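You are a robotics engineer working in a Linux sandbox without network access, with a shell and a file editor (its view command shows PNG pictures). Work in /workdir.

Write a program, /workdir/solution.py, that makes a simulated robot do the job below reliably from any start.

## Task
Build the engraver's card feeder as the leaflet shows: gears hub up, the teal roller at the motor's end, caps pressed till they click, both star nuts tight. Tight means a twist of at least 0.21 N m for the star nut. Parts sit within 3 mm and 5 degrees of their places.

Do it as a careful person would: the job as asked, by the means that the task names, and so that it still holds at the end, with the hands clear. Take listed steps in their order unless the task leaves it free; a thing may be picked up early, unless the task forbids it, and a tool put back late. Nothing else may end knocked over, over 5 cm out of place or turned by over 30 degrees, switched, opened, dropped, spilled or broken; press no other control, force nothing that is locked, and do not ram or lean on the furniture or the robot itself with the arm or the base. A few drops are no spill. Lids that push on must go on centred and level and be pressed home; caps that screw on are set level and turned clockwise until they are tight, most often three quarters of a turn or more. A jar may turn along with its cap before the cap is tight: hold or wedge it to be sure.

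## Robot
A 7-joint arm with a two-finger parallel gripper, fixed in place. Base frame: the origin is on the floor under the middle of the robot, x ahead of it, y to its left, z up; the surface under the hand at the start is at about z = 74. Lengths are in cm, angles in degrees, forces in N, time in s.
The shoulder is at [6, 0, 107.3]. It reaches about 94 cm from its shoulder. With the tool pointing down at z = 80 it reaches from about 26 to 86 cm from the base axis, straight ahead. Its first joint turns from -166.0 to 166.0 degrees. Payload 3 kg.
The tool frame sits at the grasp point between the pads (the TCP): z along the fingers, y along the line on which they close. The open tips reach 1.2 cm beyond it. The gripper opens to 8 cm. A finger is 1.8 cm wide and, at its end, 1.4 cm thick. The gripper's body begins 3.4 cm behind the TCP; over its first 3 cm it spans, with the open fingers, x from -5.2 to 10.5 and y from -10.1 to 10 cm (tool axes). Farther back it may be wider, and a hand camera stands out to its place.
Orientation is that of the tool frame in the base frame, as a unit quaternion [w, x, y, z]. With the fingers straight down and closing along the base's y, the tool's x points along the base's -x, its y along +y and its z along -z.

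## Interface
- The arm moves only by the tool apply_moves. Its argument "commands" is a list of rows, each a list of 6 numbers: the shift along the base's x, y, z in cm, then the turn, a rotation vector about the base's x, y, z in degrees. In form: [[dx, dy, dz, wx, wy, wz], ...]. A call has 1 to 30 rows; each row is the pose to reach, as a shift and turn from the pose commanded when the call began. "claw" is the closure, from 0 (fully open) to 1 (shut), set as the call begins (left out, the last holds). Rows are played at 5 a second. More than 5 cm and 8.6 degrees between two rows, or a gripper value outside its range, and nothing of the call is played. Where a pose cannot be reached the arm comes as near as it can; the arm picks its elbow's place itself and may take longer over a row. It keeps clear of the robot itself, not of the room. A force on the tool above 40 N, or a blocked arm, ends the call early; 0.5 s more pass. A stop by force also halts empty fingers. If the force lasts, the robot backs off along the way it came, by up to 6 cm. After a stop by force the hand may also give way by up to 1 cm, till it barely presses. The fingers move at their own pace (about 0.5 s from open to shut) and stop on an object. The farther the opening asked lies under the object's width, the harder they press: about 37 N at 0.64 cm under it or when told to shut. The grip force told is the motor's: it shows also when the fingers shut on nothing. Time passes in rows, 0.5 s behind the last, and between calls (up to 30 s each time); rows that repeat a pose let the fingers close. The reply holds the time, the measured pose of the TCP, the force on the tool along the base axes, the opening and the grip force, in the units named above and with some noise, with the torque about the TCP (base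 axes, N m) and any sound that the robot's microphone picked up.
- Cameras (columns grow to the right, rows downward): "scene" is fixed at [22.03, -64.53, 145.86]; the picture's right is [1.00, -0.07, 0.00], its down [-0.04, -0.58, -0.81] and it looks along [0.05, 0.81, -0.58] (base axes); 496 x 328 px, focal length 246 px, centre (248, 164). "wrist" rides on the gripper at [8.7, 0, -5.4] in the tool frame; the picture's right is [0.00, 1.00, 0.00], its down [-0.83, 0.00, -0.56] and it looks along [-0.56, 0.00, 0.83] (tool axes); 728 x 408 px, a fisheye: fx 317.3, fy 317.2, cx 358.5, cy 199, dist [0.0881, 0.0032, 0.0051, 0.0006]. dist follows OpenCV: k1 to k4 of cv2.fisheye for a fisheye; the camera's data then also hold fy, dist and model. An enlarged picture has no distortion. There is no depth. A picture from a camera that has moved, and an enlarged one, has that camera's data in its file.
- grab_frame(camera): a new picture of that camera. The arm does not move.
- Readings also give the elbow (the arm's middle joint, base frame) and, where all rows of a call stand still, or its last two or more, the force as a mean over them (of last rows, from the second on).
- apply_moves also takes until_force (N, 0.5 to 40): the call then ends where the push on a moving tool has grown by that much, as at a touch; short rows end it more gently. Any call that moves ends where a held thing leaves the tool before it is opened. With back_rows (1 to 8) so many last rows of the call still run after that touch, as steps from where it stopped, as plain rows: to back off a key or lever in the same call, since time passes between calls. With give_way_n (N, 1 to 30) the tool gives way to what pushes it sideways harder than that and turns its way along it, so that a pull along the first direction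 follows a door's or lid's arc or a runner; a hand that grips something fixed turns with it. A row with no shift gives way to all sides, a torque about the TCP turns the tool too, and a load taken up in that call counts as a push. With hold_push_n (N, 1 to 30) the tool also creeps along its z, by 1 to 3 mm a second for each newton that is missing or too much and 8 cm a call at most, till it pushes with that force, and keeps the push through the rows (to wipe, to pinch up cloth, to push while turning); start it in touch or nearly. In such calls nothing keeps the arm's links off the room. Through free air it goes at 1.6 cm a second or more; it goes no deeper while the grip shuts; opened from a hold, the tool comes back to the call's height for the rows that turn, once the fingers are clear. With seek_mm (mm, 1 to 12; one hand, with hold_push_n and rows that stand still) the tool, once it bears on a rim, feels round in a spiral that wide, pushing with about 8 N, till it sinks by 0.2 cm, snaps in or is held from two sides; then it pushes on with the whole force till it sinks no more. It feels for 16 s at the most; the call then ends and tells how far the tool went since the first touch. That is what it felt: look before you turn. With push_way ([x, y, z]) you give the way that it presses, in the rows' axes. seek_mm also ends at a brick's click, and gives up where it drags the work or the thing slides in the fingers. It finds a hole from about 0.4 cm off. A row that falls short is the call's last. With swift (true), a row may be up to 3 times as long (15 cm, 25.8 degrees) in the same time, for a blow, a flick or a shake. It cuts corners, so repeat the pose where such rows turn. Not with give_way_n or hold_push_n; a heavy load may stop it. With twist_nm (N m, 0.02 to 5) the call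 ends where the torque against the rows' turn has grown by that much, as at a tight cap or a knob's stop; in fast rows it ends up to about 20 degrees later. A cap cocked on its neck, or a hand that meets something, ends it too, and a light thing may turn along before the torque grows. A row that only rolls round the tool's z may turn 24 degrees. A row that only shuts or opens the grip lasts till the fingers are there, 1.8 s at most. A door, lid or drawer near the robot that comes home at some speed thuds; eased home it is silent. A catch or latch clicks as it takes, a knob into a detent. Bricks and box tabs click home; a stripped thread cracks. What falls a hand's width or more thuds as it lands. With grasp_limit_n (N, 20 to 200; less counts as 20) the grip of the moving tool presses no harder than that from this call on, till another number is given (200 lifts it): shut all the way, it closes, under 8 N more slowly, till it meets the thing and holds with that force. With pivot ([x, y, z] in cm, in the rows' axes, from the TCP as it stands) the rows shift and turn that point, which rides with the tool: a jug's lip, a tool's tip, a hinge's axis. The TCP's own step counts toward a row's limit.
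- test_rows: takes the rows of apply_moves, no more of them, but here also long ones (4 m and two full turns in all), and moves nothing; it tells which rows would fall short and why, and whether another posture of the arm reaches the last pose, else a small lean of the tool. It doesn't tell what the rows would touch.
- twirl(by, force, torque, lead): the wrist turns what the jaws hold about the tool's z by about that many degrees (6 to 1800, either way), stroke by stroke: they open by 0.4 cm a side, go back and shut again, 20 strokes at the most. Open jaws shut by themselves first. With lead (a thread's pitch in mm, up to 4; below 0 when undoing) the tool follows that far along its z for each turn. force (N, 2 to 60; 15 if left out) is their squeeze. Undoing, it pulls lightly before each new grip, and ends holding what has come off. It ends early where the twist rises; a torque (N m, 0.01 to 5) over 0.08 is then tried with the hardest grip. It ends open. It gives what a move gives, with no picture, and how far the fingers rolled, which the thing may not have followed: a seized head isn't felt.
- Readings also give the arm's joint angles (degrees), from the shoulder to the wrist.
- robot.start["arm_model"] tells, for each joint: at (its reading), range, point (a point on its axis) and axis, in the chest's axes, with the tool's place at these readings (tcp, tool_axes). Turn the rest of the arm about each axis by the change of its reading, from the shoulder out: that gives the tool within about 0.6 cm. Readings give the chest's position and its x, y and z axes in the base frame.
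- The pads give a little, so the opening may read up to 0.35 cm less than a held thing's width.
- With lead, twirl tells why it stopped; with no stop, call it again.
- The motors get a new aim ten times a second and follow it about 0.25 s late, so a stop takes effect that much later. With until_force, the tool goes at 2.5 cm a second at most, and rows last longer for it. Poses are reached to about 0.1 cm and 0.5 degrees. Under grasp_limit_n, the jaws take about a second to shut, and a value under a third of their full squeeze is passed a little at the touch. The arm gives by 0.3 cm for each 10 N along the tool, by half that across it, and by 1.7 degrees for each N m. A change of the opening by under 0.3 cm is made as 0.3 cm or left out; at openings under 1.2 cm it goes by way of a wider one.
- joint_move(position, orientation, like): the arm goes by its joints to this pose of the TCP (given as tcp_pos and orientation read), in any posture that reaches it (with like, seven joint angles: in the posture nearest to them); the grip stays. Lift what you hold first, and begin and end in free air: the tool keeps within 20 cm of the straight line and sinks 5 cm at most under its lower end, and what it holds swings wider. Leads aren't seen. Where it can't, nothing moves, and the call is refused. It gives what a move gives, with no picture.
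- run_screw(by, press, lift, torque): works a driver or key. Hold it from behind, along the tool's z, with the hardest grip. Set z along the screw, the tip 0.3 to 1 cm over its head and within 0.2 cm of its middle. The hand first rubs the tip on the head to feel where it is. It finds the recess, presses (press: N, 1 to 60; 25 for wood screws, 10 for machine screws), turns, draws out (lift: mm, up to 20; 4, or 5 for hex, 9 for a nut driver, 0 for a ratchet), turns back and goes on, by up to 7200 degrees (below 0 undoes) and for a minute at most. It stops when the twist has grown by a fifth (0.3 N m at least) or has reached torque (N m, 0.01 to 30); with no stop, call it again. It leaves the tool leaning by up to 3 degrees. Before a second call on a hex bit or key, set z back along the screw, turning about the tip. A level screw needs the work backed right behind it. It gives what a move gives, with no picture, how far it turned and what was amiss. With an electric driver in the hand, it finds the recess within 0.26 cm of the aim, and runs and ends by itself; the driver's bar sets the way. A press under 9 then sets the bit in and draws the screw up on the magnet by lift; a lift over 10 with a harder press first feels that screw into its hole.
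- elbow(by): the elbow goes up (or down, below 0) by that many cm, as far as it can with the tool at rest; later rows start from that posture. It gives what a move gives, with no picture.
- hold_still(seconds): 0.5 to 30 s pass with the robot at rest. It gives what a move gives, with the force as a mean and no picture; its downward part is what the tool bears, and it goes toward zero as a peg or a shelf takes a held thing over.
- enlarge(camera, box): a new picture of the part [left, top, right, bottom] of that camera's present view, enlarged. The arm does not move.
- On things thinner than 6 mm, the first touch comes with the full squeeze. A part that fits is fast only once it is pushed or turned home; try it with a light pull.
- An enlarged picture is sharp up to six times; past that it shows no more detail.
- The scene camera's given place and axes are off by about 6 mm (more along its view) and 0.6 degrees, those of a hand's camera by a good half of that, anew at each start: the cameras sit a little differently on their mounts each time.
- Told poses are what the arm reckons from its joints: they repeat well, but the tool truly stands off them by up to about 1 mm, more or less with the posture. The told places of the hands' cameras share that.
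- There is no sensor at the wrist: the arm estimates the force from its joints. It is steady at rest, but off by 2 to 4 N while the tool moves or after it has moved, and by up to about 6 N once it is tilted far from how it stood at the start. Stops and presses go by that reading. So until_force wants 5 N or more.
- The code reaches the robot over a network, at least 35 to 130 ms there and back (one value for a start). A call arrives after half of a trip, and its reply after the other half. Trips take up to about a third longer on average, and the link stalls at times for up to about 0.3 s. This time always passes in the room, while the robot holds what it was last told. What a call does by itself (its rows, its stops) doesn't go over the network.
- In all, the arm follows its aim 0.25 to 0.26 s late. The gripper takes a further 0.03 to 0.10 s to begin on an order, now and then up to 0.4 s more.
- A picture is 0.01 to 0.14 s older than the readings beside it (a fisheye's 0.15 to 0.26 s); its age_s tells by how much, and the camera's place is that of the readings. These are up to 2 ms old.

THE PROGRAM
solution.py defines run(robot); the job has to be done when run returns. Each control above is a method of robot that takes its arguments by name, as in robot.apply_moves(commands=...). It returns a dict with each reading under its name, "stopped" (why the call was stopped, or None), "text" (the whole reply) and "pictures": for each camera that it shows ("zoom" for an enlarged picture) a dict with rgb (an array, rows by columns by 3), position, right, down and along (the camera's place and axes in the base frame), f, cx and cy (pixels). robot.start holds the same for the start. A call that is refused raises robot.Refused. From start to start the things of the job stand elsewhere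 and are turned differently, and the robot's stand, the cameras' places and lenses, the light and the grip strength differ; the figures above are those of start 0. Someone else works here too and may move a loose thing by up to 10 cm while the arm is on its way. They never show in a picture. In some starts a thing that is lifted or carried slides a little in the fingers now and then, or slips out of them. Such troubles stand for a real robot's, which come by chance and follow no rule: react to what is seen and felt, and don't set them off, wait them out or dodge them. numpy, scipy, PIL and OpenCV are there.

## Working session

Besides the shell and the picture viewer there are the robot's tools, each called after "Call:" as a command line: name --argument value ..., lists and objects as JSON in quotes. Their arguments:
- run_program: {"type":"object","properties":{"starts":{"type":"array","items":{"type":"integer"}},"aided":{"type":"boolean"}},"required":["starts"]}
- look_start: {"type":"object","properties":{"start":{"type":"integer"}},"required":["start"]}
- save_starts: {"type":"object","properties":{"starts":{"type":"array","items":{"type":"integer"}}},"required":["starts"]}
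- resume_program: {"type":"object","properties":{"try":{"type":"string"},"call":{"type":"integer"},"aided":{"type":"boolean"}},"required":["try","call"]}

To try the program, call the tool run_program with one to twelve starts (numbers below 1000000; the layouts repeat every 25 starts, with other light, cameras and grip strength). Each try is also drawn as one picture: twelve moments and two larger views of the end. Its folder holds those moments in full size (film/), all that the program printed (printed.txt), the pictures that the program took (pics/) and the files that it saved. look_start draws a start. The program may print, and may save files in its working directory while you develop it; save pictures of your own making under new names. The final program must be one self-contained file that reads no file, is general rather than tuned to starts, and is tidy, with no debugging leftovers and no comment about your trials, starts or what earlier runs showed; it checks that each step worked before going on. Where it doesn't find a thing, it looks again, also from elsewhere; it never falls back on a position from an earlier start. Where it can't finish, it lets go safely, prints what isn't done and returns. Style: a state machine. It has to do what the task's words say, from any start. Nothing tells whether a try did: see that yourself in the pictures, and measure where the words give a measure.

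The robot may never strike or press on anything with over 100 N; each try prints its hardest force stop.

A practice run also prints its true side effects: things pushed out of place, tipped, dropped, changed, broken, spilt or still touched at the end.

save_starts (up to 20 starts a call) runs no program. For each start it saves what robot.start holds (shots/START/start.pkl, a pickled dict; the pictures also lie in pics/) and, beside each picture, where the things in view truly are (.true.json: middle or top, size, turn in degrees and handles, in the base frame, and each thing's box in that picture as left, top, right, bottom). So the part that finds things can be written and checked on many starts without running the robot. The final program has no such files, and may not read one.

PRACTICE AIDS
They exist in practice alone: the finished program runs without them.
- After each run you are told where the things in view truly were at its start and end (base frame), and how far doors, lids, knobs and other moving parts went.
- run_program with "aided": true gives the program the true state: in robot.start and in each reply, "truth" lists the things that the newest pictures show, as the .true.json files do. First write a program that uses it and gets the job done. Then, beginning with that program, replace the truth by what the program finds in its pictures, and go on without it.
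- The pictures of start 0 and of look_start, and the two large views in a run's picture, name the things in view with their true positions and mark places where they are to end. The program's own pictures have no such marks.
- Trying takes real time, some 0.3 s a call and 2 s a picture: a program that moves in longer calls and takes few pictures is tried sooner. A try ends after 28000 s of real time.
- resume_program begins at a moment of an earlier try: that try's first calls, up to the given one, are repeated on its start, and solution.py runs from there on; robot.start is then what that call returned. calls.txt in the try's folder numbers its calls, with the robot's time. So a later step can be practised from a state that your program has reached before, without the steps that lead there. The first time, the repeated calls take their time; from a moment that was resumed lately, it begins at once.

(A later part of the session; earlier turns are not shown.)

```bash
cd /workdir && cat src/c_arm.py
```

```text
# ---------------------------------------------------------------- the hand and the room it needs

SHOULDER = np.array([6.0, 0.0, 107.3])
ARM_LENGTH = 70.9                # from the shoulder to the wrist, not quite stretched
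WRIST_BACK, WRIST_ASIDE = 21.04, 8.8     # from the TCP
TIP = 1.2                        # finger tips beyond the TCP
PAD = 0.45                       # from the tips to where the pads bear on a part
FULL_OPENING = 8.0
RELEASE_GAP = 0.6                # by which the jaws open to let go among the pins
TWISTS = (-125.0, 215.0)         # that the last joint allows
JIGGLE = [side * way for way in ring(0.2, 0, count=8)[0][:4] for side in (1, 1, 0, -1, -1)] + [np.zeros(3)]


def hand(place, heading, pitch=0.0, roll=0.0):
    """A tool pose with the fingers down. At heading 0 the camera is on the -x side; a positive pitch lifts it."""
    return upright(place, heading) @ pose(turn=(roll, 0, 0)) @ pose(turn=(0, 180 + pitch, 0))


def heading_of(tool):
    return np.degrees(np.arctan2(-tool[0, 1], tool[1, 1]))


def azimuth_of(place):
    return np.degrees(np.arctan2(place[1] - SHOULDER[1], place[0] - SHOULDER[0]))


def radius_of(place):
    return np.linalg.norm(place[:2] - SHOULDER[:2])


def polar(radius, azimuth, z):
    return np.r_[SHOULDER[:2] + radius * np.array([np.cos(np.radians(azimuth)), np.sin(np.radians(azimuth))]), z]


def twist_of(tool):
    """How far the hand is turned about its axis from where the camera is on the shoulder's side."""
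    x, y, _ = (SHOULDER - place_of(tool)) @ tool[:3, :3]
    return wrapped(np.degrees(np.arctan2(y, x)) - np.mean(TWISTS)) + np.mean(TWISTS)


def overstretch(tool):
    """By how much the wrist would be too far from the shoulder."""
    x, y, z = (SHOULDER - place_of(tool)) @ tool[:3, :3]
    return max(0.0, np.hypot(np.hypot(x, y) - WRIST_ASIDE, z + WRIST_BACK) - ARM_LENGTH)


def reachable(tool):
    return not overstretch(tool) and radius_of(place_of(tool)) > 27 and TWISTS[0] <= twist_of(tool) <= TWISTS[1]


def drawn_in(tool):
    """The pose, moved toward the robot if it is too far out."""
    return shifted(tool, 1.05 * overstretch(tool) * unit((SHOULDER - place_of(tool)) * (1, 1, 0)))


@lru_cache(maxsize=None)
def fingers(opening):
    inner = opening / 2
    layers = ((0.93, 1.4, -0.9, TIP), (1.0, 2.0, -1.7, -0.9), (1.07, 2.65, -3.4, -1.7))
    boxes = [Box((-half, low, top), (half, low + thick, bottom))
             for half, thick, top, bottom in layers for low in (inner, -inner - thick)]
    return Shape("fingers", "dark", 0, opening, boxes, [])


HAND_BODY = [Box((-2.2, -10.2, -6), (2.2, 10.2, -3.4)), Box((-3.2, -10.2, -13), (3.2, 10.2, -6)),
             Box((-5.2, -1.7, -13), (-2, 1.7, -4.3)), Box((2, -2.6, -13), (10.6, 2.6, -4.7)),
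             Box((-6, -6, -26), (6, 6, -13))]


def lift_needed(tool, solids, points, beside, below=0.2):
    """How far the tool must rise for boxes that ride with it to clear the points by these margins."""
    local, margin = mapped(inverse(tool), points), np.array([beside, beside, below])
    lift = 0.0
    for box in solids:
        high_enough = local[points[:, 2] > lowest(tool, [box]) - beside - below]
        enter, leave = slab_span(high_enough, -tool[2, :3], box.low - margin, box.high + margin)
        enter, leave = enter.max(1), leave.min(1)
        lift = leave[enter < leave].max(initial=lift)
    return lift


def lowest(tool, solids):
    """The height of the lowest corner of boxes that ride with the tool."""
    up = tool[2, :3]
    return tool[2, 3] + min(np.minimum(up * box.low, up * box.high).sum() for box in solids)


def step_to(start, end):
    """The shift and the turn from one pose to another, as a row."""
    return np.r_[place_of(end) - place_of(start), turn_of(end @ inverse(start))]


def alike(first, second):
    step = step_to(first, second)
    return np.linalg.norm(step[:3]) < 1 and np.linalg.norm(step[3:]) < 25


def stepped(start, step):
    return pose(place_of(start) + step[:3], step[3:]) @ shifted(start, -place_of(start))


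def between(start, end, share):
    """A pose on the way from start to end, which leads round the robot and within the wrist's range."""
    ends = np.array([(radius_of(place_of(p)), azimuth_of(place_of(p)), p[2, 3], twist_of(p)) for p in (start, end)])
    radius, azimuth, z, twist = ends[0] + share * (ends[1] - ends[0])
    along = unit((1 - share) * start[:3, 2] + share * end[:3, 2])
    lean = np.degrees(np.arccos(np.clip(-along[2], -1, 1))) * unit(np.cross(along, (0, 0, 1)))
    tool = pose(polar(radius, azimuth, z), lean) @ hand((0, 0, 0), 0)
    return tool @ pose(turn=(0, 0, twist_of(tool) - twist))


def in_steps(corners, step, turn_step=7.5):
    """Poses along the corners, without the first, evenly spaced by at most the two steps."""
    legs = [step_to(a, b) for a, b in zip(corners, corners[1:])]
    marks = np.cumsum([0] + [max(np.linalg.norm(leg[:3]) / step, np.linalg.norm(leg[3:]) / turn_step, 1e-6) for leg in legs])
    spots = np.interp(np.linspace(0, marks[-1], int(np.ceil(marks[-1])) + 1)[1:-1], marks, np.arange(len(marks)))
    return [stepped(corners[int(spot)], spot % 1 * legs[int(spot)]) for spot in spots] + [corners[-1]]


class Arm:
    """The robot's controls, in terms of tool poses."""

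    def __init__(self, robot):
        self.robot = robot
        self.sounds = []
        self.note(robot.start)
        self.aim = self.tool                    # the commanded pose, from which rows are counted
        self.lens = robot.start["pictures"]["wrist"]
        self.mount = inverse(self.tool) @ camera_pose(self.lens)
        self.mount_error = np.eye(4)

    def note(self, reply):
        if reply.get("heard"):
            self.sounds.append(reply["heard"])
        w, x, y, z = reply["orientation"]
        self.tool = pose(reply["tcp_pos"], Rotation.from_quat([x, y, z, w]).as_rotvec(degrees=True))
        self.opening = reply["width"]
        self.reply = reply
        self.steady = False

    def follow(self, path, **options):
        """Plays the poses as rows. Tells whether the tool got to the last one."""
        for first in range(0, len(path), 22):
            chunk = path[first:first + 22]
            self.note(self.robot.apply_moves(commands=[step_to(self.aim, p).tolist() for p in chunk], **options))
            left = step_to(self.tool, chunk[-1])
            if self.reply["stopped"] or np.linalg.norm(left[:3]) > 1.5 or np.linalg.norm(left[3:]) > 3:
                self.aim = self.tool
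                return False
            under_load = np.linalg.norm(self.reply["contact_force"]) > 5
            trust = 0.0 if under_load else 0.4 if np.linalg.norm(left[:3]) < 0.35 else 1.0
            self.aim = stepped(chunk[-1], -trust * left)
        return True

    def move(self, target, step=3.0, **options):
        return self.follow(in_steps([self.aim, target], step), **options)

    def lower(self, target, step):
        """Goes gently down to the target, and jiggles where something catches. Tells whether it got there."""
        for attempt in range(3):
            if attempt:
                level = raised(target, self.tool[2, 3] - target[2, 3] - 0.2)
                self.follow([shifted(level, offset) for offset in JIGGLE], until_force=18)
            if self.move(target, step, until_force=8) or self.tool[2, 3] - target[2, 3] < 0.2:
                return True
        return False

    def jaws(self, opening, **options):
        self.follow([self.aim], claw=float(np.clip(1 - opening / FULL_OPENING, 0, 1)), **options)

    def screw_down(self, angle, lead):
        """Turns what is between the jaws by this angle or till the twist rises, and leaves them open."""
        while angle > 30:
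            self.note(self.robot.twirl(by=float(min(angle, 1080)), force=20, torque=0.2, lead=lead))
            self.aim = self.tool
            angle = 0 if self.reply["stopped"] else angle - max(self.reply.get("fingers rolled", 0), 90)

    def unwind(self):
        """Turns the last joint away from its limits."""
        angle = self.reply["joint angles"][-1]
        self.move(self.aim @ pose(turn=(0, 0, np.clip(angle, -150, 60) - angle)))

    def elbow_swing(self):
        return abs(self.reply["joint angles"][2])

    def straighten(self):
        """Brings the elbow back over the line from the shoulder to the hand. The hand needs free air around it."""
        _, lean, _, bend, *_ = self.reply["joint angles"]
        like = [azimuth_of(place_of(self.tool)), lean, 0, bend, 0, 180 - lean - bend, -twist_of(self.tool)]
        self.note(self.robot.joint_move(position=self.reply["tcp_pos"], orientation=self.reply["orientation"],
                                        like=[float(angle) for angle in like]))
        self.aim = self.tool

    def aimed(self, point, distance, heading, pitch=0.0):
        """The tool pose that puts the point in the middle of the camera's view, at this distance."""
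        tool = hand((0, 0, 0), heading, pitch)
        return shifted(tool, point - mapped(tool @ self.mount, (0, 0, distance)))

    def look(self, points, screens=()):
        """An enlarged picture that just takes in the points."""
        if not self.steady:
            self.note(self.robot.hold_still(seconds=0.5))
            self.steady = True
        local = mapped(inverse(self.tool @ self.mount), points)
        flat = np.clip(local[:, :2] / np.maximum(local[:, 2:], 1.0), (-0.8, -0.75), (0.8, 0.75))
        middle, half = (flat.min(0) + flat.max(0)) / 2, max(0.55 * np.ptp(flat, axis=0).max(), 0.17)
        lens = self.lens
        matrix = np.array([[lens["f"], 0, lens["cx"]], [0, lens["fy"], lens["cy"]], [0, 0, 1]], float)
        ends = cv2.fisheye.distortPoints(np.array([[middle - (half, 0), middle + (half, 0)]]), matrix, np.array(lens["dist"], float))[0]
        row = np.clip(ends[:, 1].mean(), 10, lens["rgb"].shape[0] - 11)
        reply = self.robot.enlarge(camera="wrist", box=[int(ends[0, 0]), int(row - 8), int(ends[1, 0]), int(row + 8)])
        own = Thing(fingers(round(self.opening, 1)), self.tool)
        return View(reply["pictures"]["zoom"], self.mount_error, [own, *screens])


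# ---------------------------------------------------------------- what is on the bench, and ways past it

@dataclass(eq=False)
class Hold:
    """A part between the jaws, and its pose in the tool's frame."""
    shape: Shape
    local: np.ndarray

    def solids(self):
        corners = mapped(self.local, self.shape.skin)
        return [Box(tuple(corners.min(0)), tuple(corners.max(0)))]

    def tool_for(self, at):
        return at @ inverse(self.local)

    def swing(self):
        """The pitch of the hand at which the part is upright."""
        swing = np.degrees(np.arctan2(self.local[0, 2], -self.local[2, 2]))
        return wrapped(swing - 15, 180 if self.shape.reversible else 360) + 15

    def square(self):
        """Whether the part sits straight enough to be fitted without a new grip."""
        return -30 < self.swing() < 40 and lean_of(self.local) > 135 and abs(self.local[1, 2]) < 0.1


def hold_in(tool, thing):
    """How the thing sits once the jaws have closed on it and drawn it to their middle."""
    local = inverse(tool) @ thing.pose
    spin = np.degrees(np.arctan2(-local[1, 0], local[1, 1]))
    local = local @ upright((0, 0, 0), wrapped(spin, 180) if thing.shape in PLATES else spin)
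    local[1, 3] = 0
    return Hold(thing.shape, local)


def awkwardness(tool):
    """Grows as the last joint nears its limits."""
    return ((twist_of(tool) - 40) / 200) ** 2 + max(0.0, abs(twist_of(tool) - 45) - 135) / 20


class Bench:
    def __init__(self):
        self.chassis = self.leaflet = self.rest = None
        self.table = None        # its colour in this light
        self.loose = []          # things that lie on the table
        self.fitted = []         # jobs whose parts sit on the chassis
        self.outline = None      # of the table's top
        self.bare = []           # places where a part can be set down
        self.misses = []         # tool poses in which a grasp has failed
        self.blanks = []         # poses in which a part was sought in vain

    def seat(self, job):
        return self.chassis.pose @ pose((job.x, job.y, job.z))

    def on_chassis(self):
        return [Thing(job.shape, self.seat(job)) for job in self.fitted]

    def fixtures(self):
        return [thing for thing in (self.chassis, self.leaflet) if thing]

    def open_table(self, point):
        """Whether the point is well within the table's edge, and off the chassis, the leaflet and the rest."""
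        x, y, _ = mapped(inverse(self.rest.pose), point) if self.rest else (np.inf,) * 3
        taken = abs(x) < 11 and -4.5 < y < 11 or any(len(nearby(thing.skin(), pose(point), 0.5)) for thing in self.fixtures())
        return not taken and cv2.pointPolygonTest(self.outline, (float(point[0]), float(point[1])), True) > 2.5

    def obstacles(self, but=None):
        things = self.fixtures() + ([self.rest] if self.rest else []) + self.on_chassis() + self.loose
        return np.concatenate([np.zeros((0, 3))] + [thing.skin() for thing in things if thing is not but])

    def route(self, start, end, solids, low):
        """Corners of a way from start to end that passes over whatever stands between."""
        points = self.obstacles()
        turn = max(abs(twist_of(end) - twist_of(start)), np.linalg.norm(step_to(start, end)[3:]))
        length = np.linalg.norm(place_of(end) - place_of(start)) / 1.5 + turn / 7
        way = [between(start, end, share) for share in np.linspace(0, 1, int(length) + 2)]
        if low:
            way = [raised(p, min(start[2, 3], end[2, 3]) - p[2, 3]) for p in way]
        way[1:-1] = map(drawn_in, way[1:-1])
        lifts = np.array([max(lift_needed(p, solids, nearby(points, p), 1.2, 0.55), TABLE_Z + 1 - lowest(p, solids)) for p in way])
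        lifts[[0, -1]] = np.maximum(lifts[[0, -1]], (start[2, 3] - way[0][2, 3], end[2, 3] - way[-1][2, 3]))
        steps = np.abs(np.arange(len(way))[:, None] - np.arange(len(way)))
        lifts = (lifts - 1.5 * np.maximum(steps - 1, 0)).max(1)
        return [start] + [raised(p, lift) for p, lift in zip(way, lifts)] + [end]

    def grasps(self, thing):
        """Tool poses in which the jaws can take the thing where it lies, the best first.

        A tipped part is best taken with the hand pitched so that it can then be turned upright.
        """
        shape, tipped = thing.shape, thing.tipped()
        points = nearby(self.obstacles(thing), thing.pose, 28)
        solids = fingers(gap_for(shape)).solids + HAND_BODY
        lying = 45 < lean_of(thing.pose) < 135
        first_heading = np.degrees(np.arctan2(thing.pose[1, 2], thing.pose[0, 2])) if lying else yaw_of(thing.pose)
        grip_z = (shape.solids[0].bottom + shape.solids[0].top) / 2 if tipped else shape.grip_z + PAD
        offsets = (2.8, -2.8, 7.9, -7.9) if shape in PLATES else (0.0,)
        pitches = (-28, -21, -14, -7, 0, 14, 28, 45) if tipped else (0, -7, 7, -14, 14, -21, 21, -28, 28, 36, 42, 48, 54)
        top = mapped(thing.pose, shape.solids[0].skin())[:, 2].max()
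        options = []
        for roll, pitch in product((0, 10, -10, 20, -20), pitches):
            on_pad = 0.0 if tipped or shape in PLATES else -0.6 * np.sin(np.radians(pitch))
            tips = [(on_pad, side * shape.width / 2, TIP) for side in (-1, 1)]
            spacing = 180 if lying or shape in PLATES else 60 if shape is STAR_NUT and not pitch else 10
            for heading, offset in product(first_heading + np.arange(0, 360, spacing), offsets):
                tool = hand(mapped(thing.pose, (offset, 0, grip_z)), heading, pitch, roll) @ pose((-on_pad, 0, PAD - TIP))
                tool = raised(tool, max(0.0, TABLE_Z + 0.2 - lowest(tool, solids[:2])))
                if reachable(tool) and lowest(tool, HAND_BODY) > TABLE_Z + 0.6 and mapped(tool, tips)[:, 2].max() < top - 0.3:
                    room = next((m for m in (1.2, 0.8, 0.5, 0.25, 0.05) if not lift_needed(tool, solids, points, m)), 0)
                    swing = hold_in(tool, thing).swing()
                    cost = abs(swing - 15 * tipped) / (3 if tipped else 7) + abs(offset) / 3 + abs(roll) / 2
                    cost += 4 * sum(alike(tool, miss) for miss in self.misses)
                    options += [(cost + awkwardness(tool) - 2 * room, tool)] if room else []
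            if len(options) > 12 * (1 + len(self.misses)):
                break
        return [tool for _, tool in sorted(options, key=lambda option: option[0])]

    def best_grasp(self, job, thing):
        """If possible one from which the part can go straight onto its pin. None if it cannot be taken."""
        grasps = self.grasps(thing)
        direct = (tool for tool in grasps[:8] if self.placing(job, hold_in(tool, thing)) is not None)
        return next(direct, grasps[0] if grasps else None)

    def placing(self, job, hold, heading=None):
        """The best pose for the held part on its pin, as near to its seat as the hand allows, or None.

        If the hand's heading is given, a pose that keeps it is preferred.
        """
        if not hold.square() or job.shape is STAR_NUT and abs(hold.swing()) > 2.5:
            return None
        seat = self.seat(job)
        points = nearby(self.obstacles(), seat)
        solids = fingers(round(job.shape.width + RELEASE_GAP, 1)).solids + HAND_BODY
        highest = 0.0 if job.shape in (CAP, STAR_NUT) else job.pin_top - job.z - 0.45
        if job.shape in PLATES:
            highest = min(highest, BACK_TOP - job.z - 0.8)
        options = []
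        for turn in range(0, 360, job.shape.period if job.shape in PLATES else 5):
            at = seat @ upright((0, 0, 0), turn)
            tool = hold.tool_for(at)
            if reachable(tool) and reachable(raised(tool, 8)):
                cost = awkwardness(tool) + 0.3 * (heading is not None and abs(wrapped(heading_of(tool) - heading)) > 12)
                for room in (0.6, 0.4, 0.25, 0.12):
                    lift = lift_needed(tool, solids, points, room)
                    options += [(cost + 0.3 * lift + 0.25 / room, raised(at, lift))] if lift <= highest else []
        return min(options, key=lambda option: option[0])[1] if options else None

    def over(self, point, opening, heading):
        """An upright tool pose with the finger tips at the point, with room around it and near this heading."""
        points = nearby(self.obstacles(), pose(point))
        solids = fingers(opening).solids + HAND_BODY

        def cost(tool):
            turn = abs(wrapped(heading_of(tool) - heading))
            return 20 * lift_needed(tool, solids, points, 0.5, 0.0) + 3 * awkwardness(tool) + turn / 200

        return min((hand(point + (0, 0, TIP), heading + turn) for turn in range(0, 360, 10)), key=cost)

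    def parking(self, hold, near):
        """A tool pose that sets the held part down on bare table, or None.

        The part is stood upright if the hand can be pitched so far, and else laid on its side.
        """
        solids = fingers(gap_for(hold.shape)).solids + HAND_BODY

        def fall(pitch):
            tool = hand((0, 0, 0), 0, pitch)
            return max(0.0, mapped(tool @ hold.local, hold.shape.skin)[:, 2].min() - lowest(tool, solids) + 0.15)

        def cost(pitch):
            tilt = abs(hold.swing() - pitch)
            return min(tilt / 25, 1.5 + abs(tilt - 90) / 10) + 2 * fall(pitch)

        pitch = min(range(-30, 62), key=cost)
        points = self.obstacles()
        for room, spot in product((6.0, 2.0), sorted(self.bare, key=lambda spot: np.linalg.norm(spot - near))):
            for twist in (90, -70, 45, -35, 0):
                tool = hand((0, 0, 0), azimuth_of(spot) + twist, pitch)
                part = Thing(hold.shape, tool @ hold.local)
                tool = shifted(tool, spot - (*part.middle()[:2], part.skin()[:, 2].min() - fall(pitch) - 0.05))
                around = nearby(points, tool, 35)
                if not lift_needed(tool, hold.solids(), around, room, room) and not lift_needed(tool, solids, around, 2.0, 2.0):
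                    return tool
        return None


def nearby(points, at, reach=22.0):
    return points[np.linalg.norm(points[:, :2] - at[:2, 3], axis=1) < reach]


def gap_for(shape):
    """The opening with which the jaws come down round a part."""
    return round(min(shape.width + 1.4, FULL_OPENING), 1)
```

```bash
cd /workdir && cat src/b_vision.py
```

```text
# ---------------------------------------------------------------- pictures and model fitting

def camera_pose(picture):
    axes = np.array([picture["right"], picture["down"], picture["along"]], float).T
    return pose(picture["position"], Rotation.from_matrix(axes).as_rotvec(degrees=True))


class View:
    """An enlarged wrist picture, where it was taken from, and the things known to stand in the way."""

    def __init__(self, picture, mount_error=np.eye(4), screens=()):
        self.picture, self.rgb = picture, np.ascontiguousarray(picture["rgb"])
        self.smooth = cv2.GaussianBlur(self.rgb.astype(np.float32), (0, 0), 0.9)
        self.focal, self.centre = picture["f"], np.array([picture["cx"], picture["cy"]])
        self.told = camera_pose(picture)
        self.pose = self.told @ mount_error
        self.screens = list(screens)

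    def coarse(self, point, scale):
        """The same view with at most so many pixels per cm at the point."""
        shrink = min(1.0, scale / self.scale(point))
        cx, cy = (self.centre + 0.5) * shrink - 0.5
        picture = dict(self.picture, f=self.focal * shrink, cx=cx, cy=cy,
                       rgb=cv2.resize(self.rgb, None, fx=shrink, fy=shrink, interpolation=cv2.INTER_AREA))
        return View(picture, inverse(self.told) @ self.pose, self.screens)

    def pixels(self, points):
        local = mapped(inverse(self.pose), points)
        return self.centre + self.focal * local[..., :2] / np.maximum(local[..., 2:], 0.1)

    def inside(self, pixels, margin=4):
        return ((pixels > margin) & (pixels < np.array(self.rgb.shape[1::-1]) - 1 - margin)).all(-1)

    def sees(self, points):
        seen = self.inside(self.pixels(points))
        for thing in self.screens:
            back = inverse(thing.pose)
            seen &= ~hidden(mapped(back, place_of(self.pose)), mapped(back, points), thing.shape.solids)
        return seen

    def scale(self, point):
        """Pixels per cm at this point."""
        return self.focal / max(1.0, mapped(inverse(self.pose), point)[2])

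    def colours(self, points):
        pixels = self.pixels(points)
        column, row = np.round(pixels[self.inside(pixels)]).astype(int).T
        return self.smooth[row, column]

    def area(self):
        """The middle and the half width of the part of the table that is in view."""
        size = np.array(self.rgb.shape[1::-1])
        ray = self.pose[:3, :3] @ np.r_[(size / 2 - self.centre) / self.focal, 1]
        depth = (TABLE_Z - self.pose[2, 3]) / ray[2]
        return place_of(self.pose) + 1.3 * depth * ray, 0.75 * depth * size.max() / self.focal

    def edges(self, shape, at):
        """The edge points that would show if the shape stood there, with tangents, in its own frame."""
        eye = mapped(inverse(at), place_of(self.pose))
        points, tangents = shape.edges(eye)
        seen = np.flatnonzero(~hidden(eye, points, shape.solids) & self.sees(mapped(at, points)))
        if shape.even:
            cells = np.floor(self.pixels(mapped(at, points[seen])) / (0.14 * self.scale(place_of(at))))
            seen = seen[np.unique(cells @ (1, 4096), return_index=True)[1]]
        return points[seen], tangents[seen]

    def normals(self, at, points, tangents):
        pixels = self.pixels(mapped(at, points))
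        along = unit(self.pixels(mapped(at, points + 0.01 * tangents)) - pixels)
        return pixels, np.stack([-along[..., 1], along[..., 0]], -1)

    def find_edges(self, pixels, normals, reach):
        """How far along each normal the most likely edge lies, and how distinct it is (0 to 1)."""
        steps = np.arange(-reach - 1, reach + 1.01, 0.5)
        along = np.c_[normals[:, 1], -normals[:, 0]]
        profile = 0
        for aside in (-1.5, 0, 1.5):
            spots = ((pixels + aside * along)[:, None] + steps[:, None] * normals[:, None]).astype(np.float32)
            profile = profile + cv2.remap(self.smooth, spots, None, cv2.INTER_CUBIC, borderMode=cv2.BORDER_REPLICATE) / 3
        slope = np.linalg.norm(profile[:, 2:] - profile[:, :-2], axis=2)
        before, here, after, steps = slope[:, :-2], slope[:, 1:-1], slope[:, 2:], steps[2:-2]
        merit = np.sqrt(here) * (here > before) * (here >= after) * np.exp(-(steps / reach) ** 2)
        best = np.arange(len(pixels)), merit.argmax(1)
        bend = np.minimum(before[best] - 2 * here[best] + after[best], -1e-6)
        offset = steps[best[1]] + np.clip(0.25 * (before[best] - after[best]) / bend, -0.5, 0.5)
        return offset, np.clip((here[best] - 1.5) / 4, 0, 1) * (merit[best] > 0)

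    @lru_cache(maxsize=4)
    def slopes(self, sigma):
        image = cv2.GaussianBlur(self.smooth, (0, 0), sigma)
        return [cv2.Sobel(image, -1, *order) * (sigma / 8) for order in ((1, 0), (0, 1))]

    def best_shift(self, shape, at, shifts, blur):
        """Which of the shifts (base axes) lays the shape's edges best on those of the picture blurred by so many cm.

        Gives the merit and the shifted pose.
        """
        points, tangents = self.edges(shape, at)
        normals = self.normals(at, points, tangents)[1]
        right, down = self.slopes(max(1.0, round(2 * blur * self.scale(place_of(at))) / 2))
        pixels = self.pixels(mapped(at, points) + shifts[:, None])
        column, row = np.moveaxis(np.clip(np.round(pixels), 0, np.array(self.rgb.shape[1::-1]) - 1).astype(int), -1, 0)
        across = np.linalg.norm(right[row, column] * normals[:, :1] + down[row, column] * normals[:, 1:], axis=-1)
        merits = (np.sqrt(across) * self.inside(pixels)).sum(1) / max(len(points), 30)
        return merits.max(), shifted(at, shifts[merits.argmax()])

    def search(self, shape, starts, plane, span, step, spread, tries=3):
        """The best fit from any of the starts, each shifted by up to span within the plane of two axes."""
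        ranked = [self.best_shift(shape, at, grid(span, step) @ plane, 0.6 * step) for at in starts]
        best = Thing(shape, starts[0], 0.0)
        for _, at in sorted(ranked, key=lambda pair: -pair[0])[:tries]:
            at = self.best_shift(shape, at, grid(step, step / 3) @ plane, 0.2 * step)[1]
            best = max(best, self.fit(shape, at, spread, 0.6 * step), key=lambda thing: thing.score)
            if best.score > 0.85:
                break
        return best

    def fit(self, shape, start, spread, reach=0.2):
        """Moves the shape from start onto the picture's edges, which are sought within reach (cm).

        spread tells how far it may shift along and turn about its own axes. The score of the
        result is the share of its edges that were found in their places.
        """
        at, score = start, 0.0
        stiffness = np.diag(1 / np.array(spread, float) ** 2)
        widest = max(3.0, reach * self.scale(place_of(start)))
        for window in list(np.geomspace(widest, 3, 5)) + [3, 3]:
            points, tangents = self.edges(shape, at)
            if len(points) < 20:
                return Thing(shape, start, 0.0)
            pixels, normals = self.normals(at, points, tangents)
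            offset, weight = self.find_edges(pixels, normals, window)
            score = float(np.mean(weight * (np.abs(offset) < 1.2)))
            nudges = [at @ pose(step[:3], step[3:]) for step in 0.01 * np.eye(6)]
            effect = np.array([((self.pixels(mapped(n, points)) - pixels) * normals).sum(1) / 0.01 for n in nudges])
            so_far = inverse(start) @ at
            pull = stiffness @ np.r_[place_of(so_far), turn_of(so_far)]
            step = np.zeros(6)
            for _ in range(8):
                trust = weight / (1 + ((offset - step @ effect) / max(0.4, window / 4)) ** 2)
                step = np.linalg.solve((effect * trust) @ effect.T + stiffness, (effect * trust) @ offset - pull)
            at = at @ pose(step[:3], step[3:])
        return Thing(shape, at, score)


LEVEL = np.eye(3)[:2]


def grid(span, step):
    ticks = np.arange(-round(span / step), round(span / step) + 1) * step
    return np.stack(np.meshgrid(ticks, ticks), -1).reshape(-1, 2)


def solve_mount_error(views, fits):
    """The camera's error on its mount that makes the chassis stand still and level in all the views."""
    seen = [inverse(view.pose) @ thing.pose for view, thing in zip(views, fits)]

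    def misfit(values):
        mount, chassis = pose(values[:3], values[3:6]), fits[0].pose @ pose(values[6:9], values[9:])
        errors = [inverse(chassis) @ view.told @ mount @ local for view, local in zip(views, seen)]
        return np.concatenate([np.r_[place_of(e) / 0.03, turn_of(e) / 0.07] for e in errors]
                              + [values[:6] / 0.35, np.degrees(chassis[:2, 2]) / 0.1, [(chassis[2, 3] - TABLE_Z) / 0.1]])

    values = least_squares(misfit, np.zeros(12), loss="soft_l1", f_scale=2.0).x
    return pose(values[:3], values[3:6]), fits[0].pose @ pose(values[6:9], values[9:])


# ---------------------------------------------------------------- finding things by their colours

# from hue, to hue, least saturation
HUES = {"red": (345, 369, 0.3), "orange": (9, 27, 0.38), "yellow": (41, 62, 0.33), "green": (85, 154, 0.25),
        "teal": (154, 193, 0.33), "navy": (205, 250, 0.44)}
TABLE_RGB = np.array([118.0, 134.0, 158.0])


def colour_masks(rgb, table):
    """Which pixels have each of the kit's colours, once the light is evened out by the table's colour in it."""
    gain = ((rgb + 2.0) / (table + 2.0)).astype(np.float32)
    hue, saturation, _ = cv2.split(cv2.cvtColor(gain * TABLE_RGB.astype(np.float32), cv2.COLOR_RGB2HSV))
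    masks = {name: ((hue - low) % 360 < high - low) & (saturation > least) & (gain.max(-1) > 0.25)
             for name, (low, high, least) in HUES.items()}
    plain = ~np.any(list(masks.values()), 0)
    bluish = gain[..., 2] > 0.85 * gain[..., 0]
    masks["table"] = plain & bluish & (gain[..., 1] > 0.4)
    masks["dark"] = plain & (gain[..., 1] < 0.6)
    masks["pale"] = plain & ~masks["dark"] & (~bluish | (rgb.max(-1) > 250))
    masks["metal"] = plain & (bluish | (saturation < 0.3))
    return masks


class TopView:
    """Pictures redrawn as a plan of the level plane at height z."""

    def __init__(self, views, middle, half, cell, z):
        self.cell, self.z = cell, z
        self.origin = np.array(middle[:2], float) - half
        ticks = np.arange(0, 2 * half, cell)
        points = np.stack(np.broadcast_arrays(self.origin[0] + ticks, self.origin[1] + ticks[:, None], z), -1)
        self.rgb = np.zeros(points.shape, np.uint8)
        nearest = np.full(points.shape[:2], np.inf)
        for view in views:
            coarse = points[::4, ::4]
            seen = view.sees(coarse.reshape(-1, 3)).reshape(coarse.shape[:2]).astype(np.uint8)
            seen = cv2.resize(seen, None, fx=4, fy=4, interpolation=cv2.INTER_NEAREST)[:len(ticks), :len(ticks)]
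            pixels = view.pixels(points).astype(np.float32)
            off_centre = np.where(seen, np.abs(pixels[..., 0] - view.centre[0]), 1e6)
            better = off_centre < nearest
            image = cv2.GaussianBlur(view.rgb, (0, 0), max(0.6, 0.6 * cell * view.scale((*middle[:2], z))))
            self.rgb[better] = cv2.remap(image, pixels, None, cv2.INTER_LINEAR, borderMode=cv2.BORDER_REPLICATE)[better]
            nearest[better] = off_centre[better]
        self.seen = nearest < 1e6

    @cached_property
    def ground(self):
        """The plan without its small things."""
        small = cv2.resize(self.rgb, None, fx=self.cell / 0.8, fy=self.cell / 0.8, interpolation=cv2.INTER_AREA)
        return cv2.resize(cv2.medianBlur(small, 11), self.rgb.shape[1::-1])

    def masks(self, table):
        return {name: mask & self.seen for name, mask in colour_masks(self.rgb, table).items()}

    def place(self, row, column):
        return np.r_[self.origin + self.cell * np.array([column, row]), self.z]

    def share(self, mask, inner, outer):
        """How much of a ring around each cell the mask covers."""
        ticks = np.arange(-int(outer / self.cell), int(outer / self.cell) + 1) * self.cell
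        distance = np.hypot(ticks, ticks[:, None])
        kernel = ((distance >= inner) & (distance <= outer)).astype(np.float32)
        return cv2.filter2D(mask.astype(np.float32), -1, kernel / kernel.sum())

    def patches(self, mask, radius):
        """The middle cells of the mask's patches of about this radius."""
        merit = self.share(mask, 0, radius + 0.2) - self.share(mask, radius + 0.8, radius + 1.6)
        merit = cv2.GaussianBlur(merit, (0, 0), 0.3 / self.cell)
        return (merit == cv2.dilate(merit, np.ones((int(2 / self.cell) | 1,) * 2))) & (merit > 0.17)

    def match(self, pattern, yaws):
        """Where a pattern of weighted fields (mask, rectangles, weight) fits best, and how well (up to 1)."""
        reach = max(np.hypot(max(abs(r[0]), abs(r[1])), max(abs(r[2]), abs(r[3]))) for _, rs, _ in pattern for r in rs)
        ticks = np.arange(-int(reach / self.cell), int(reach / self.cell) + 1) * self.cell
        offsets = np.stack(np.broadcast_arrays(ticks, ticks[:, None], 0.0), -1)
        best = -np.inf, None
        for yaw in yaws:
            x, y, _ = np.moveaxis(mapped(upright((0, 0, 0), -yaw), offsets), -1, 0)
            merit = 0
            for mask, rectangles, weight in pattern:
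                kernel = np.any([(x >= x0) & (x <= x1) & (y >= y0) & (y <= y1) for x0, x1, y0, y1 in rectangles], 0)
                merit = merit + cv2.filter2D(mask.astype(np.float32), -1, (weight * kernel / kernel.sum()).astype(np.float32),
                                             borderType=cv2.BORDER_CONSTANT)
            peak = np.unravel_index(merit.argmax(), merit.shape)
            if merit[peak] > best[0]:
                best = merit[peak], upright(self.place(*peak), yaw)
        return best[1], best[0] / sum(max(weight, 0) for _, _, weight in pattern)

    def match_finely(self, pattern, first_yaw, last_yaw):
        rough, _ = self.match(pattern, np.arange(first_yaw, last_yaw, 6))
        return self.match(pattern, yaw_of(rough) + np.arange(-4, 5, 1))


def border(half_x, half_y, gap, width):
    x0, y0, x1, y1 = half_x + gap, half_y + gap, half_x + gap + width, half_y + gap + width
    return [(-x1, -x0, -y1, y1), (x0, x1, -y1, y1), (-x1, x1, -y1, -y0), (-x1, x1, y0, y1)]


def spot_chassis(view):
    """The place in the view that looks most like the outline of the chassis with its dark motor."""
    plan = TopView([view], *view.area(), 0.4, TABLE_Z + 1.2)
    shade = np.log(plan.rgb.astype(np.float32) + 10)
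    step = cv2.morphologyEx(shade, cv2.MORPH_GRADIENT, np.ones((3, 3))).max(-1)
    edges = np.clip(step / 0.09 - 0.3, 0, 1) * plan.seen
    dark = plan.rgb[..., 1] < 0.5 * cv2.dilate(plan.ground[..., 1], np.ones((15, 15)))
    motor = (MOTOR.low[0], MOTOR.high[0], MOTOR.low[1], MOTOR.high[1])
    pattern = [(edges, border(11, 6.2, -0.25, 0.5), 1.0), (edges, border(11, 6.2, 1.6, 1.0), -0.5),
               (edges, [(-1, 8, 3.5, 5)], -0.2), (dark & plan.seen, [motor], 0.3)]
    at, merit = plan.match_finely(pattern, 0, 360)
    return Thing(CHASSIS, raised(at, TABLE_Z - plan.z), merit)


def find_chassis(views):
    """The chassis and the colour of the table around it, or None."""
    for spot, view in sorted(((spot_chassis(view), view) for view in views), key=lambda pair: -pair[0].score):
        for turn in (0, 180):
            fit = fit_flat(view, CHASSIS, spot.pose @ upright((0, 0, 0), turn), (1, 1, 0.5, 0.5, 0.5, 5))
            if fit.score > 0.6:
                around = np.concatenate([points for points, _ in rectangle(16, 11, 0)])
                return fit, np.median(view.colours(mapped(fit.pose, around)), 0)
    return None


def spot_leaflet(views, table, middle):
    """Roughly where the leaflet stands: near this place, facing the robot."""
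    plan = TopView(views, middle, 45, 0.5, TABLE_Z + 0.7)
    bare = plan.masks(table)["table"]
    pattern = [(plan.seen & ~bare, [(0, 2.5, -21, 21)], 1.0), (bare, [(-2.5, -0.2, -21, 21)], 1.0),
               (bare, [(-1, 2.5, -26, -23)], 0.5), (bare, [(-1, 2.5, 23, 26)], 0.5)]
    at, merit = plan.match_finely(pattern, azimuth_of(middle) - 40, azimuth_of(middle) + 41)
    return Thing(LEAFLET, raised(at, TABLE_Z - plan.z) @ LEAFLET_STANCE, merit)


def fit_leaflet(view, near):
    foot = near @ inverse(LEAFLET_STANCE)
    starts = [foot @ upright((0, aside, 0), turn) @ LEAFLET_STANCE for aside in (0, -6, 6) for turn in (0, -1, 1, -2, 2)]
    return view.search(LEAFLET, starts, LEVEL, 3.3, 0.3, (0.3, 1, 0.3, 1, 1, 1), tries=6)


def spot_plate(plan, table, shape):
    mask, half = plan.masks(table)[shape.colour], shape.width / 2
    if mask.sum() * plan.cell ** 2 < 8 * shape.width:
        return None
    pattern = [(mask, [(-10.2, 10.2, -half, half)], 1.0), (mask, border(10.2, half, 0.2, 1.2), -1.0)]
    at, merit = plan.match_finely(pattern, 0, 180)
    return Thing(shape, raised(at, -shape.height), merit) if merit > 0.5 else None


def fit_flat(view, shape, near, spread):
    """Fits a large thing that lies level within about 1.5 cm and 4 degrees of a pose."""
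    starts = [near @ upright((0, 0, 0), turn) for turn in np.arange(-4, 4.1, 0.8)]
    return view.search(shape, starts, LEVEL, 1.6, 0.16, spread, tries=6)


def find_plate(views, table, shape, middle, half):
    """The deck or the bar, on its rest or on the table, whichever way round it lies."""
    found = []
    for height in (REST.height, 0.0):
        spot = spot_plate(TopView(views, middle, half, 0.4, TABLE_Z + height + shape.height), table, shape)
        if spot:
            view = max(views, key=lambda v: v.sees(spot.skin()).mean() * v.scale(spot.middle()) ** 0.1)
            found += [fit_flat(view, shape, spot.pose @ upright((0, 0, 0), turn), (1, 1, 0.1, 0.3, 0.3, 5))
                      for turn in range(0, 360, 540 - shape.period)]
    return max((thing for thing in found if thing.score > 0.7), key=lambda thing: thing.score, default=None)


def colour_share(view, table, thing):
    """How much of the side of the thing that faces the camera has the colour it should have."""
    body = thing.shape.solids[0]
    points = np.concatenate([ring(0.85 * body.radius, z)[0] for z in (body.bottom, body.top)])
    colours = view.colours(mapped(thing.pose, points))
    return float(np.mean(colour_masks(colours[None], table)[thing.shape.colour])) if len(colours) else 0.0


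def fit_standing(view, shape, place, span=1.0):
    """Fits a small part that stands upright near this place."""
    starts = [upright(place, yaw) for yaw in np.arange(0, shape.period or 1, 10)]
    fit = view.search(shape, starts, LEVEL, span, 0.14, (1, 1, 0.07, 0.1, 0.1, 10 if shape.period else 0.01), tries=1)
    return replace(fit, score=min(1.0, fit.score / (1 - shape.faint)))


def fit_tipped(view, shape, place):
    """Fits a small part that lies on its side or on its head near this place."""
    model = replace(shape, creases=shape.creases + shape.teeth, rounds=shape.rounds or shape.solids, even=True)
    view = view.coarse(place, 15 if shape.teeth else 30)
    laid = pose((0, 0, shape.width / 2), (0, 90, 0)) @ pose((0, 0, -shape.height / 2))
    lying = [upright(place + (*offset, 0), yaw) @ laid @ upright((0, 0, 0), spin)
             for offset in product((-0.6, 0.6), repeat=2)
             for yaw in range(0, 180 if shape.reversible else 360, 10) for spin in np.arange(0, shape.period or 1, 20)]
    fits = [view.search(model, lying, LEVEL, 0.75, 0.15, (0.1, 0.3, 1, 8, 2, 10 if shape.period else 0.01), tries=12)]
    if not shape.reversible:
        inverted = pose(place + (0, 0, shape.height), (0, 180, 0))
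        starts = [inverted @ upright((0, 0, 0), yaw) for yaw in np.arange(0, shape.period or 1, 10)]
        fits.append(view.search(model, starts, LEVEL, 1.0, 0.14, (1, 1, 0.1, 0.5, 0.5, 10 if shape.period else 0.01), tries=1))
        fits[-1].score += 0.06 * (shape is CAP)      # only its hole tells it from an upright one
    return replace(max(fits, key=lambda thing: thing.score), shape=shape)


def find_small_parts(view, table, middle, half, maybe_tipped):
    """The small parts on the table. Tipped ones are sought where maybe_tipped(shape, place) says so."""
    plan = TopView([view], middle, half, 0.15, TABLE_Z + 1.2)
    light = plan.ground[..., 1:2] * (table / table[1]).astype(np.float32)
    masks = plan.masks(light)
    masks["metal"] &= np.abs(np.log((plan.rgb + 2.0) / (plan.ground + 2.0))).max(-1) > 0.18
    on_table = plan.share(plan.masks(table)["table"], 2.0, 4.0) > 0.3
    found = []
    for shape in sorted(SMALL_PARTS, key=lambda shape: shape.colour == "metal"):
        for row, column in np.argwhere(plan.patches(masks[shape.colour], shape.width / 2) & on_table):
            spot = np.r_[plan.place(row, column)[:2], TABLE_Z]
            if any(apart(pose(spot), thing.pose) < 1.5 and thing.score > 0.9 for thing in found):
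                continue
            fits = [fit_standing(view, shape, spot)]
            if (fits[0].score < 0.9 or shape is CAP) and maybe_tipped(shape, spot):
                fits += [fit_standing(view, shape, spot, 2.0), fit_tipped(view, shape, spot)]
            for thing in fits:
                thing.score *= min(1.0, colour_share(view, light[row, column], thing) / 0.6)
                least_score, least_seen = (0.63, 0.8) if thing.tipped() else (0.72, 0.5)
                if thing.score > least_score and view.sees(thing.skin()).mean() > least_seen:
                    found.append(thing)
    return distinct(found)


def map_table(views, table):
    """The outline of the table's top, and places within easy reach where it is bare."""
    plan = TopView(views, *WORK_AREA, 1.0, TABLE_Z)
    disc = cv2.getStructuringElement(cv2.MORPH_ELLIPSE, (9, 9))
    mask = plan.masks(table)["table"].astype(np.uint8)
    _, labels, sizes, _ = cv2.connectedComponentsWithStats(cv2.erode(mask, np.ones((3, 3))))
    bare = cv2.erode(mask, disc) * (labels > 0) * (sizes[labels, cv2.CC_STAT_AREA] > 400)
    corners = cv2.convexHull(cv2.findNonZero(cv2.dilate(bare, disc)))[:, 0] + plan.origin
    spots = [plan.place(*(3 * cell)) for cell in np.argwhere(bare[::3, ::3])]
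    return corners.astype(np.float32), [spot for spot in spots if 44 < radius_of(spot) < 64]


def distinct(things):
    """The best seen of the things that share a place."""
    kept = []
    for thing in sorted(things, key=lambda thing: -thing.score):
        if all(np.linalg.norm(thing.middle() - other.middle()) > max(1.3, other.shape.width / 2 + 0.4) for other in kept):
            kept.append(thing)
    return kept


def fit_on_pin(view, shape, seat, highest):
    """Fits a part that may sit anywhere on its pin, from its seat up to so far above it."""
    spread = (0.05, 0.05, 0.3, 8 if shape is DECK else 2, 2, 1 if shape in PLATES else 10 if shape.period else 0.01)
    turns = ([(droop, 0, 0) for droop in (0, 4, 8, 12)] if shape is DECK else
             [(0, 0, yaw) for yaw in range(0, 60, 10)] if shape is STAR_NUT else [(0, 0, 0)])
    pivot = pose((0, 1.3 if shape is DECK else 0, 0))
    best = Thing(shape, seat, 0.0)
    for lift in np.arange(0, highest, 0.25):
        fits = [view.fit(shape, raised(seat, lift) @ pivot @ pose(turn=turn) @ inverse(pivot), spread, 0.15) for turn in turns]
        fits = [fit for fit in fits if apart(fit.pose, seat) < 0.3]
        best = max([best] + fits, key=lambda thing: thing.score)
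        if best.score > 0.75:
            break
    return best


def fit_held(view, shape, expected):
    """Fits the part between the jaws, where it may have slid or swung. Its y axis is the one they close along."""
    spread = (0.5, 0.04, 0.5, 0.3, 5, 0.5 if shape in PLATES else 8 if shape.period else 0.01)
    best = view.fit(shape, expected, spread, 0.12)
    if best.score < 0.8:
        middle = pose((0, 0, shape.height / 2))
        starts = [expected @ middle @ pose(turn=(0, swing, 0)) @ inverse(middle) for swing in range(-30, 31, 5)]
        slid = view.search(shape, starts, expected[:3, [0, 2]].T, 1.0, 0.08, spread, tries=5)
        best = max(best, slid, key=lambda thing: thing.score)
    return best
```

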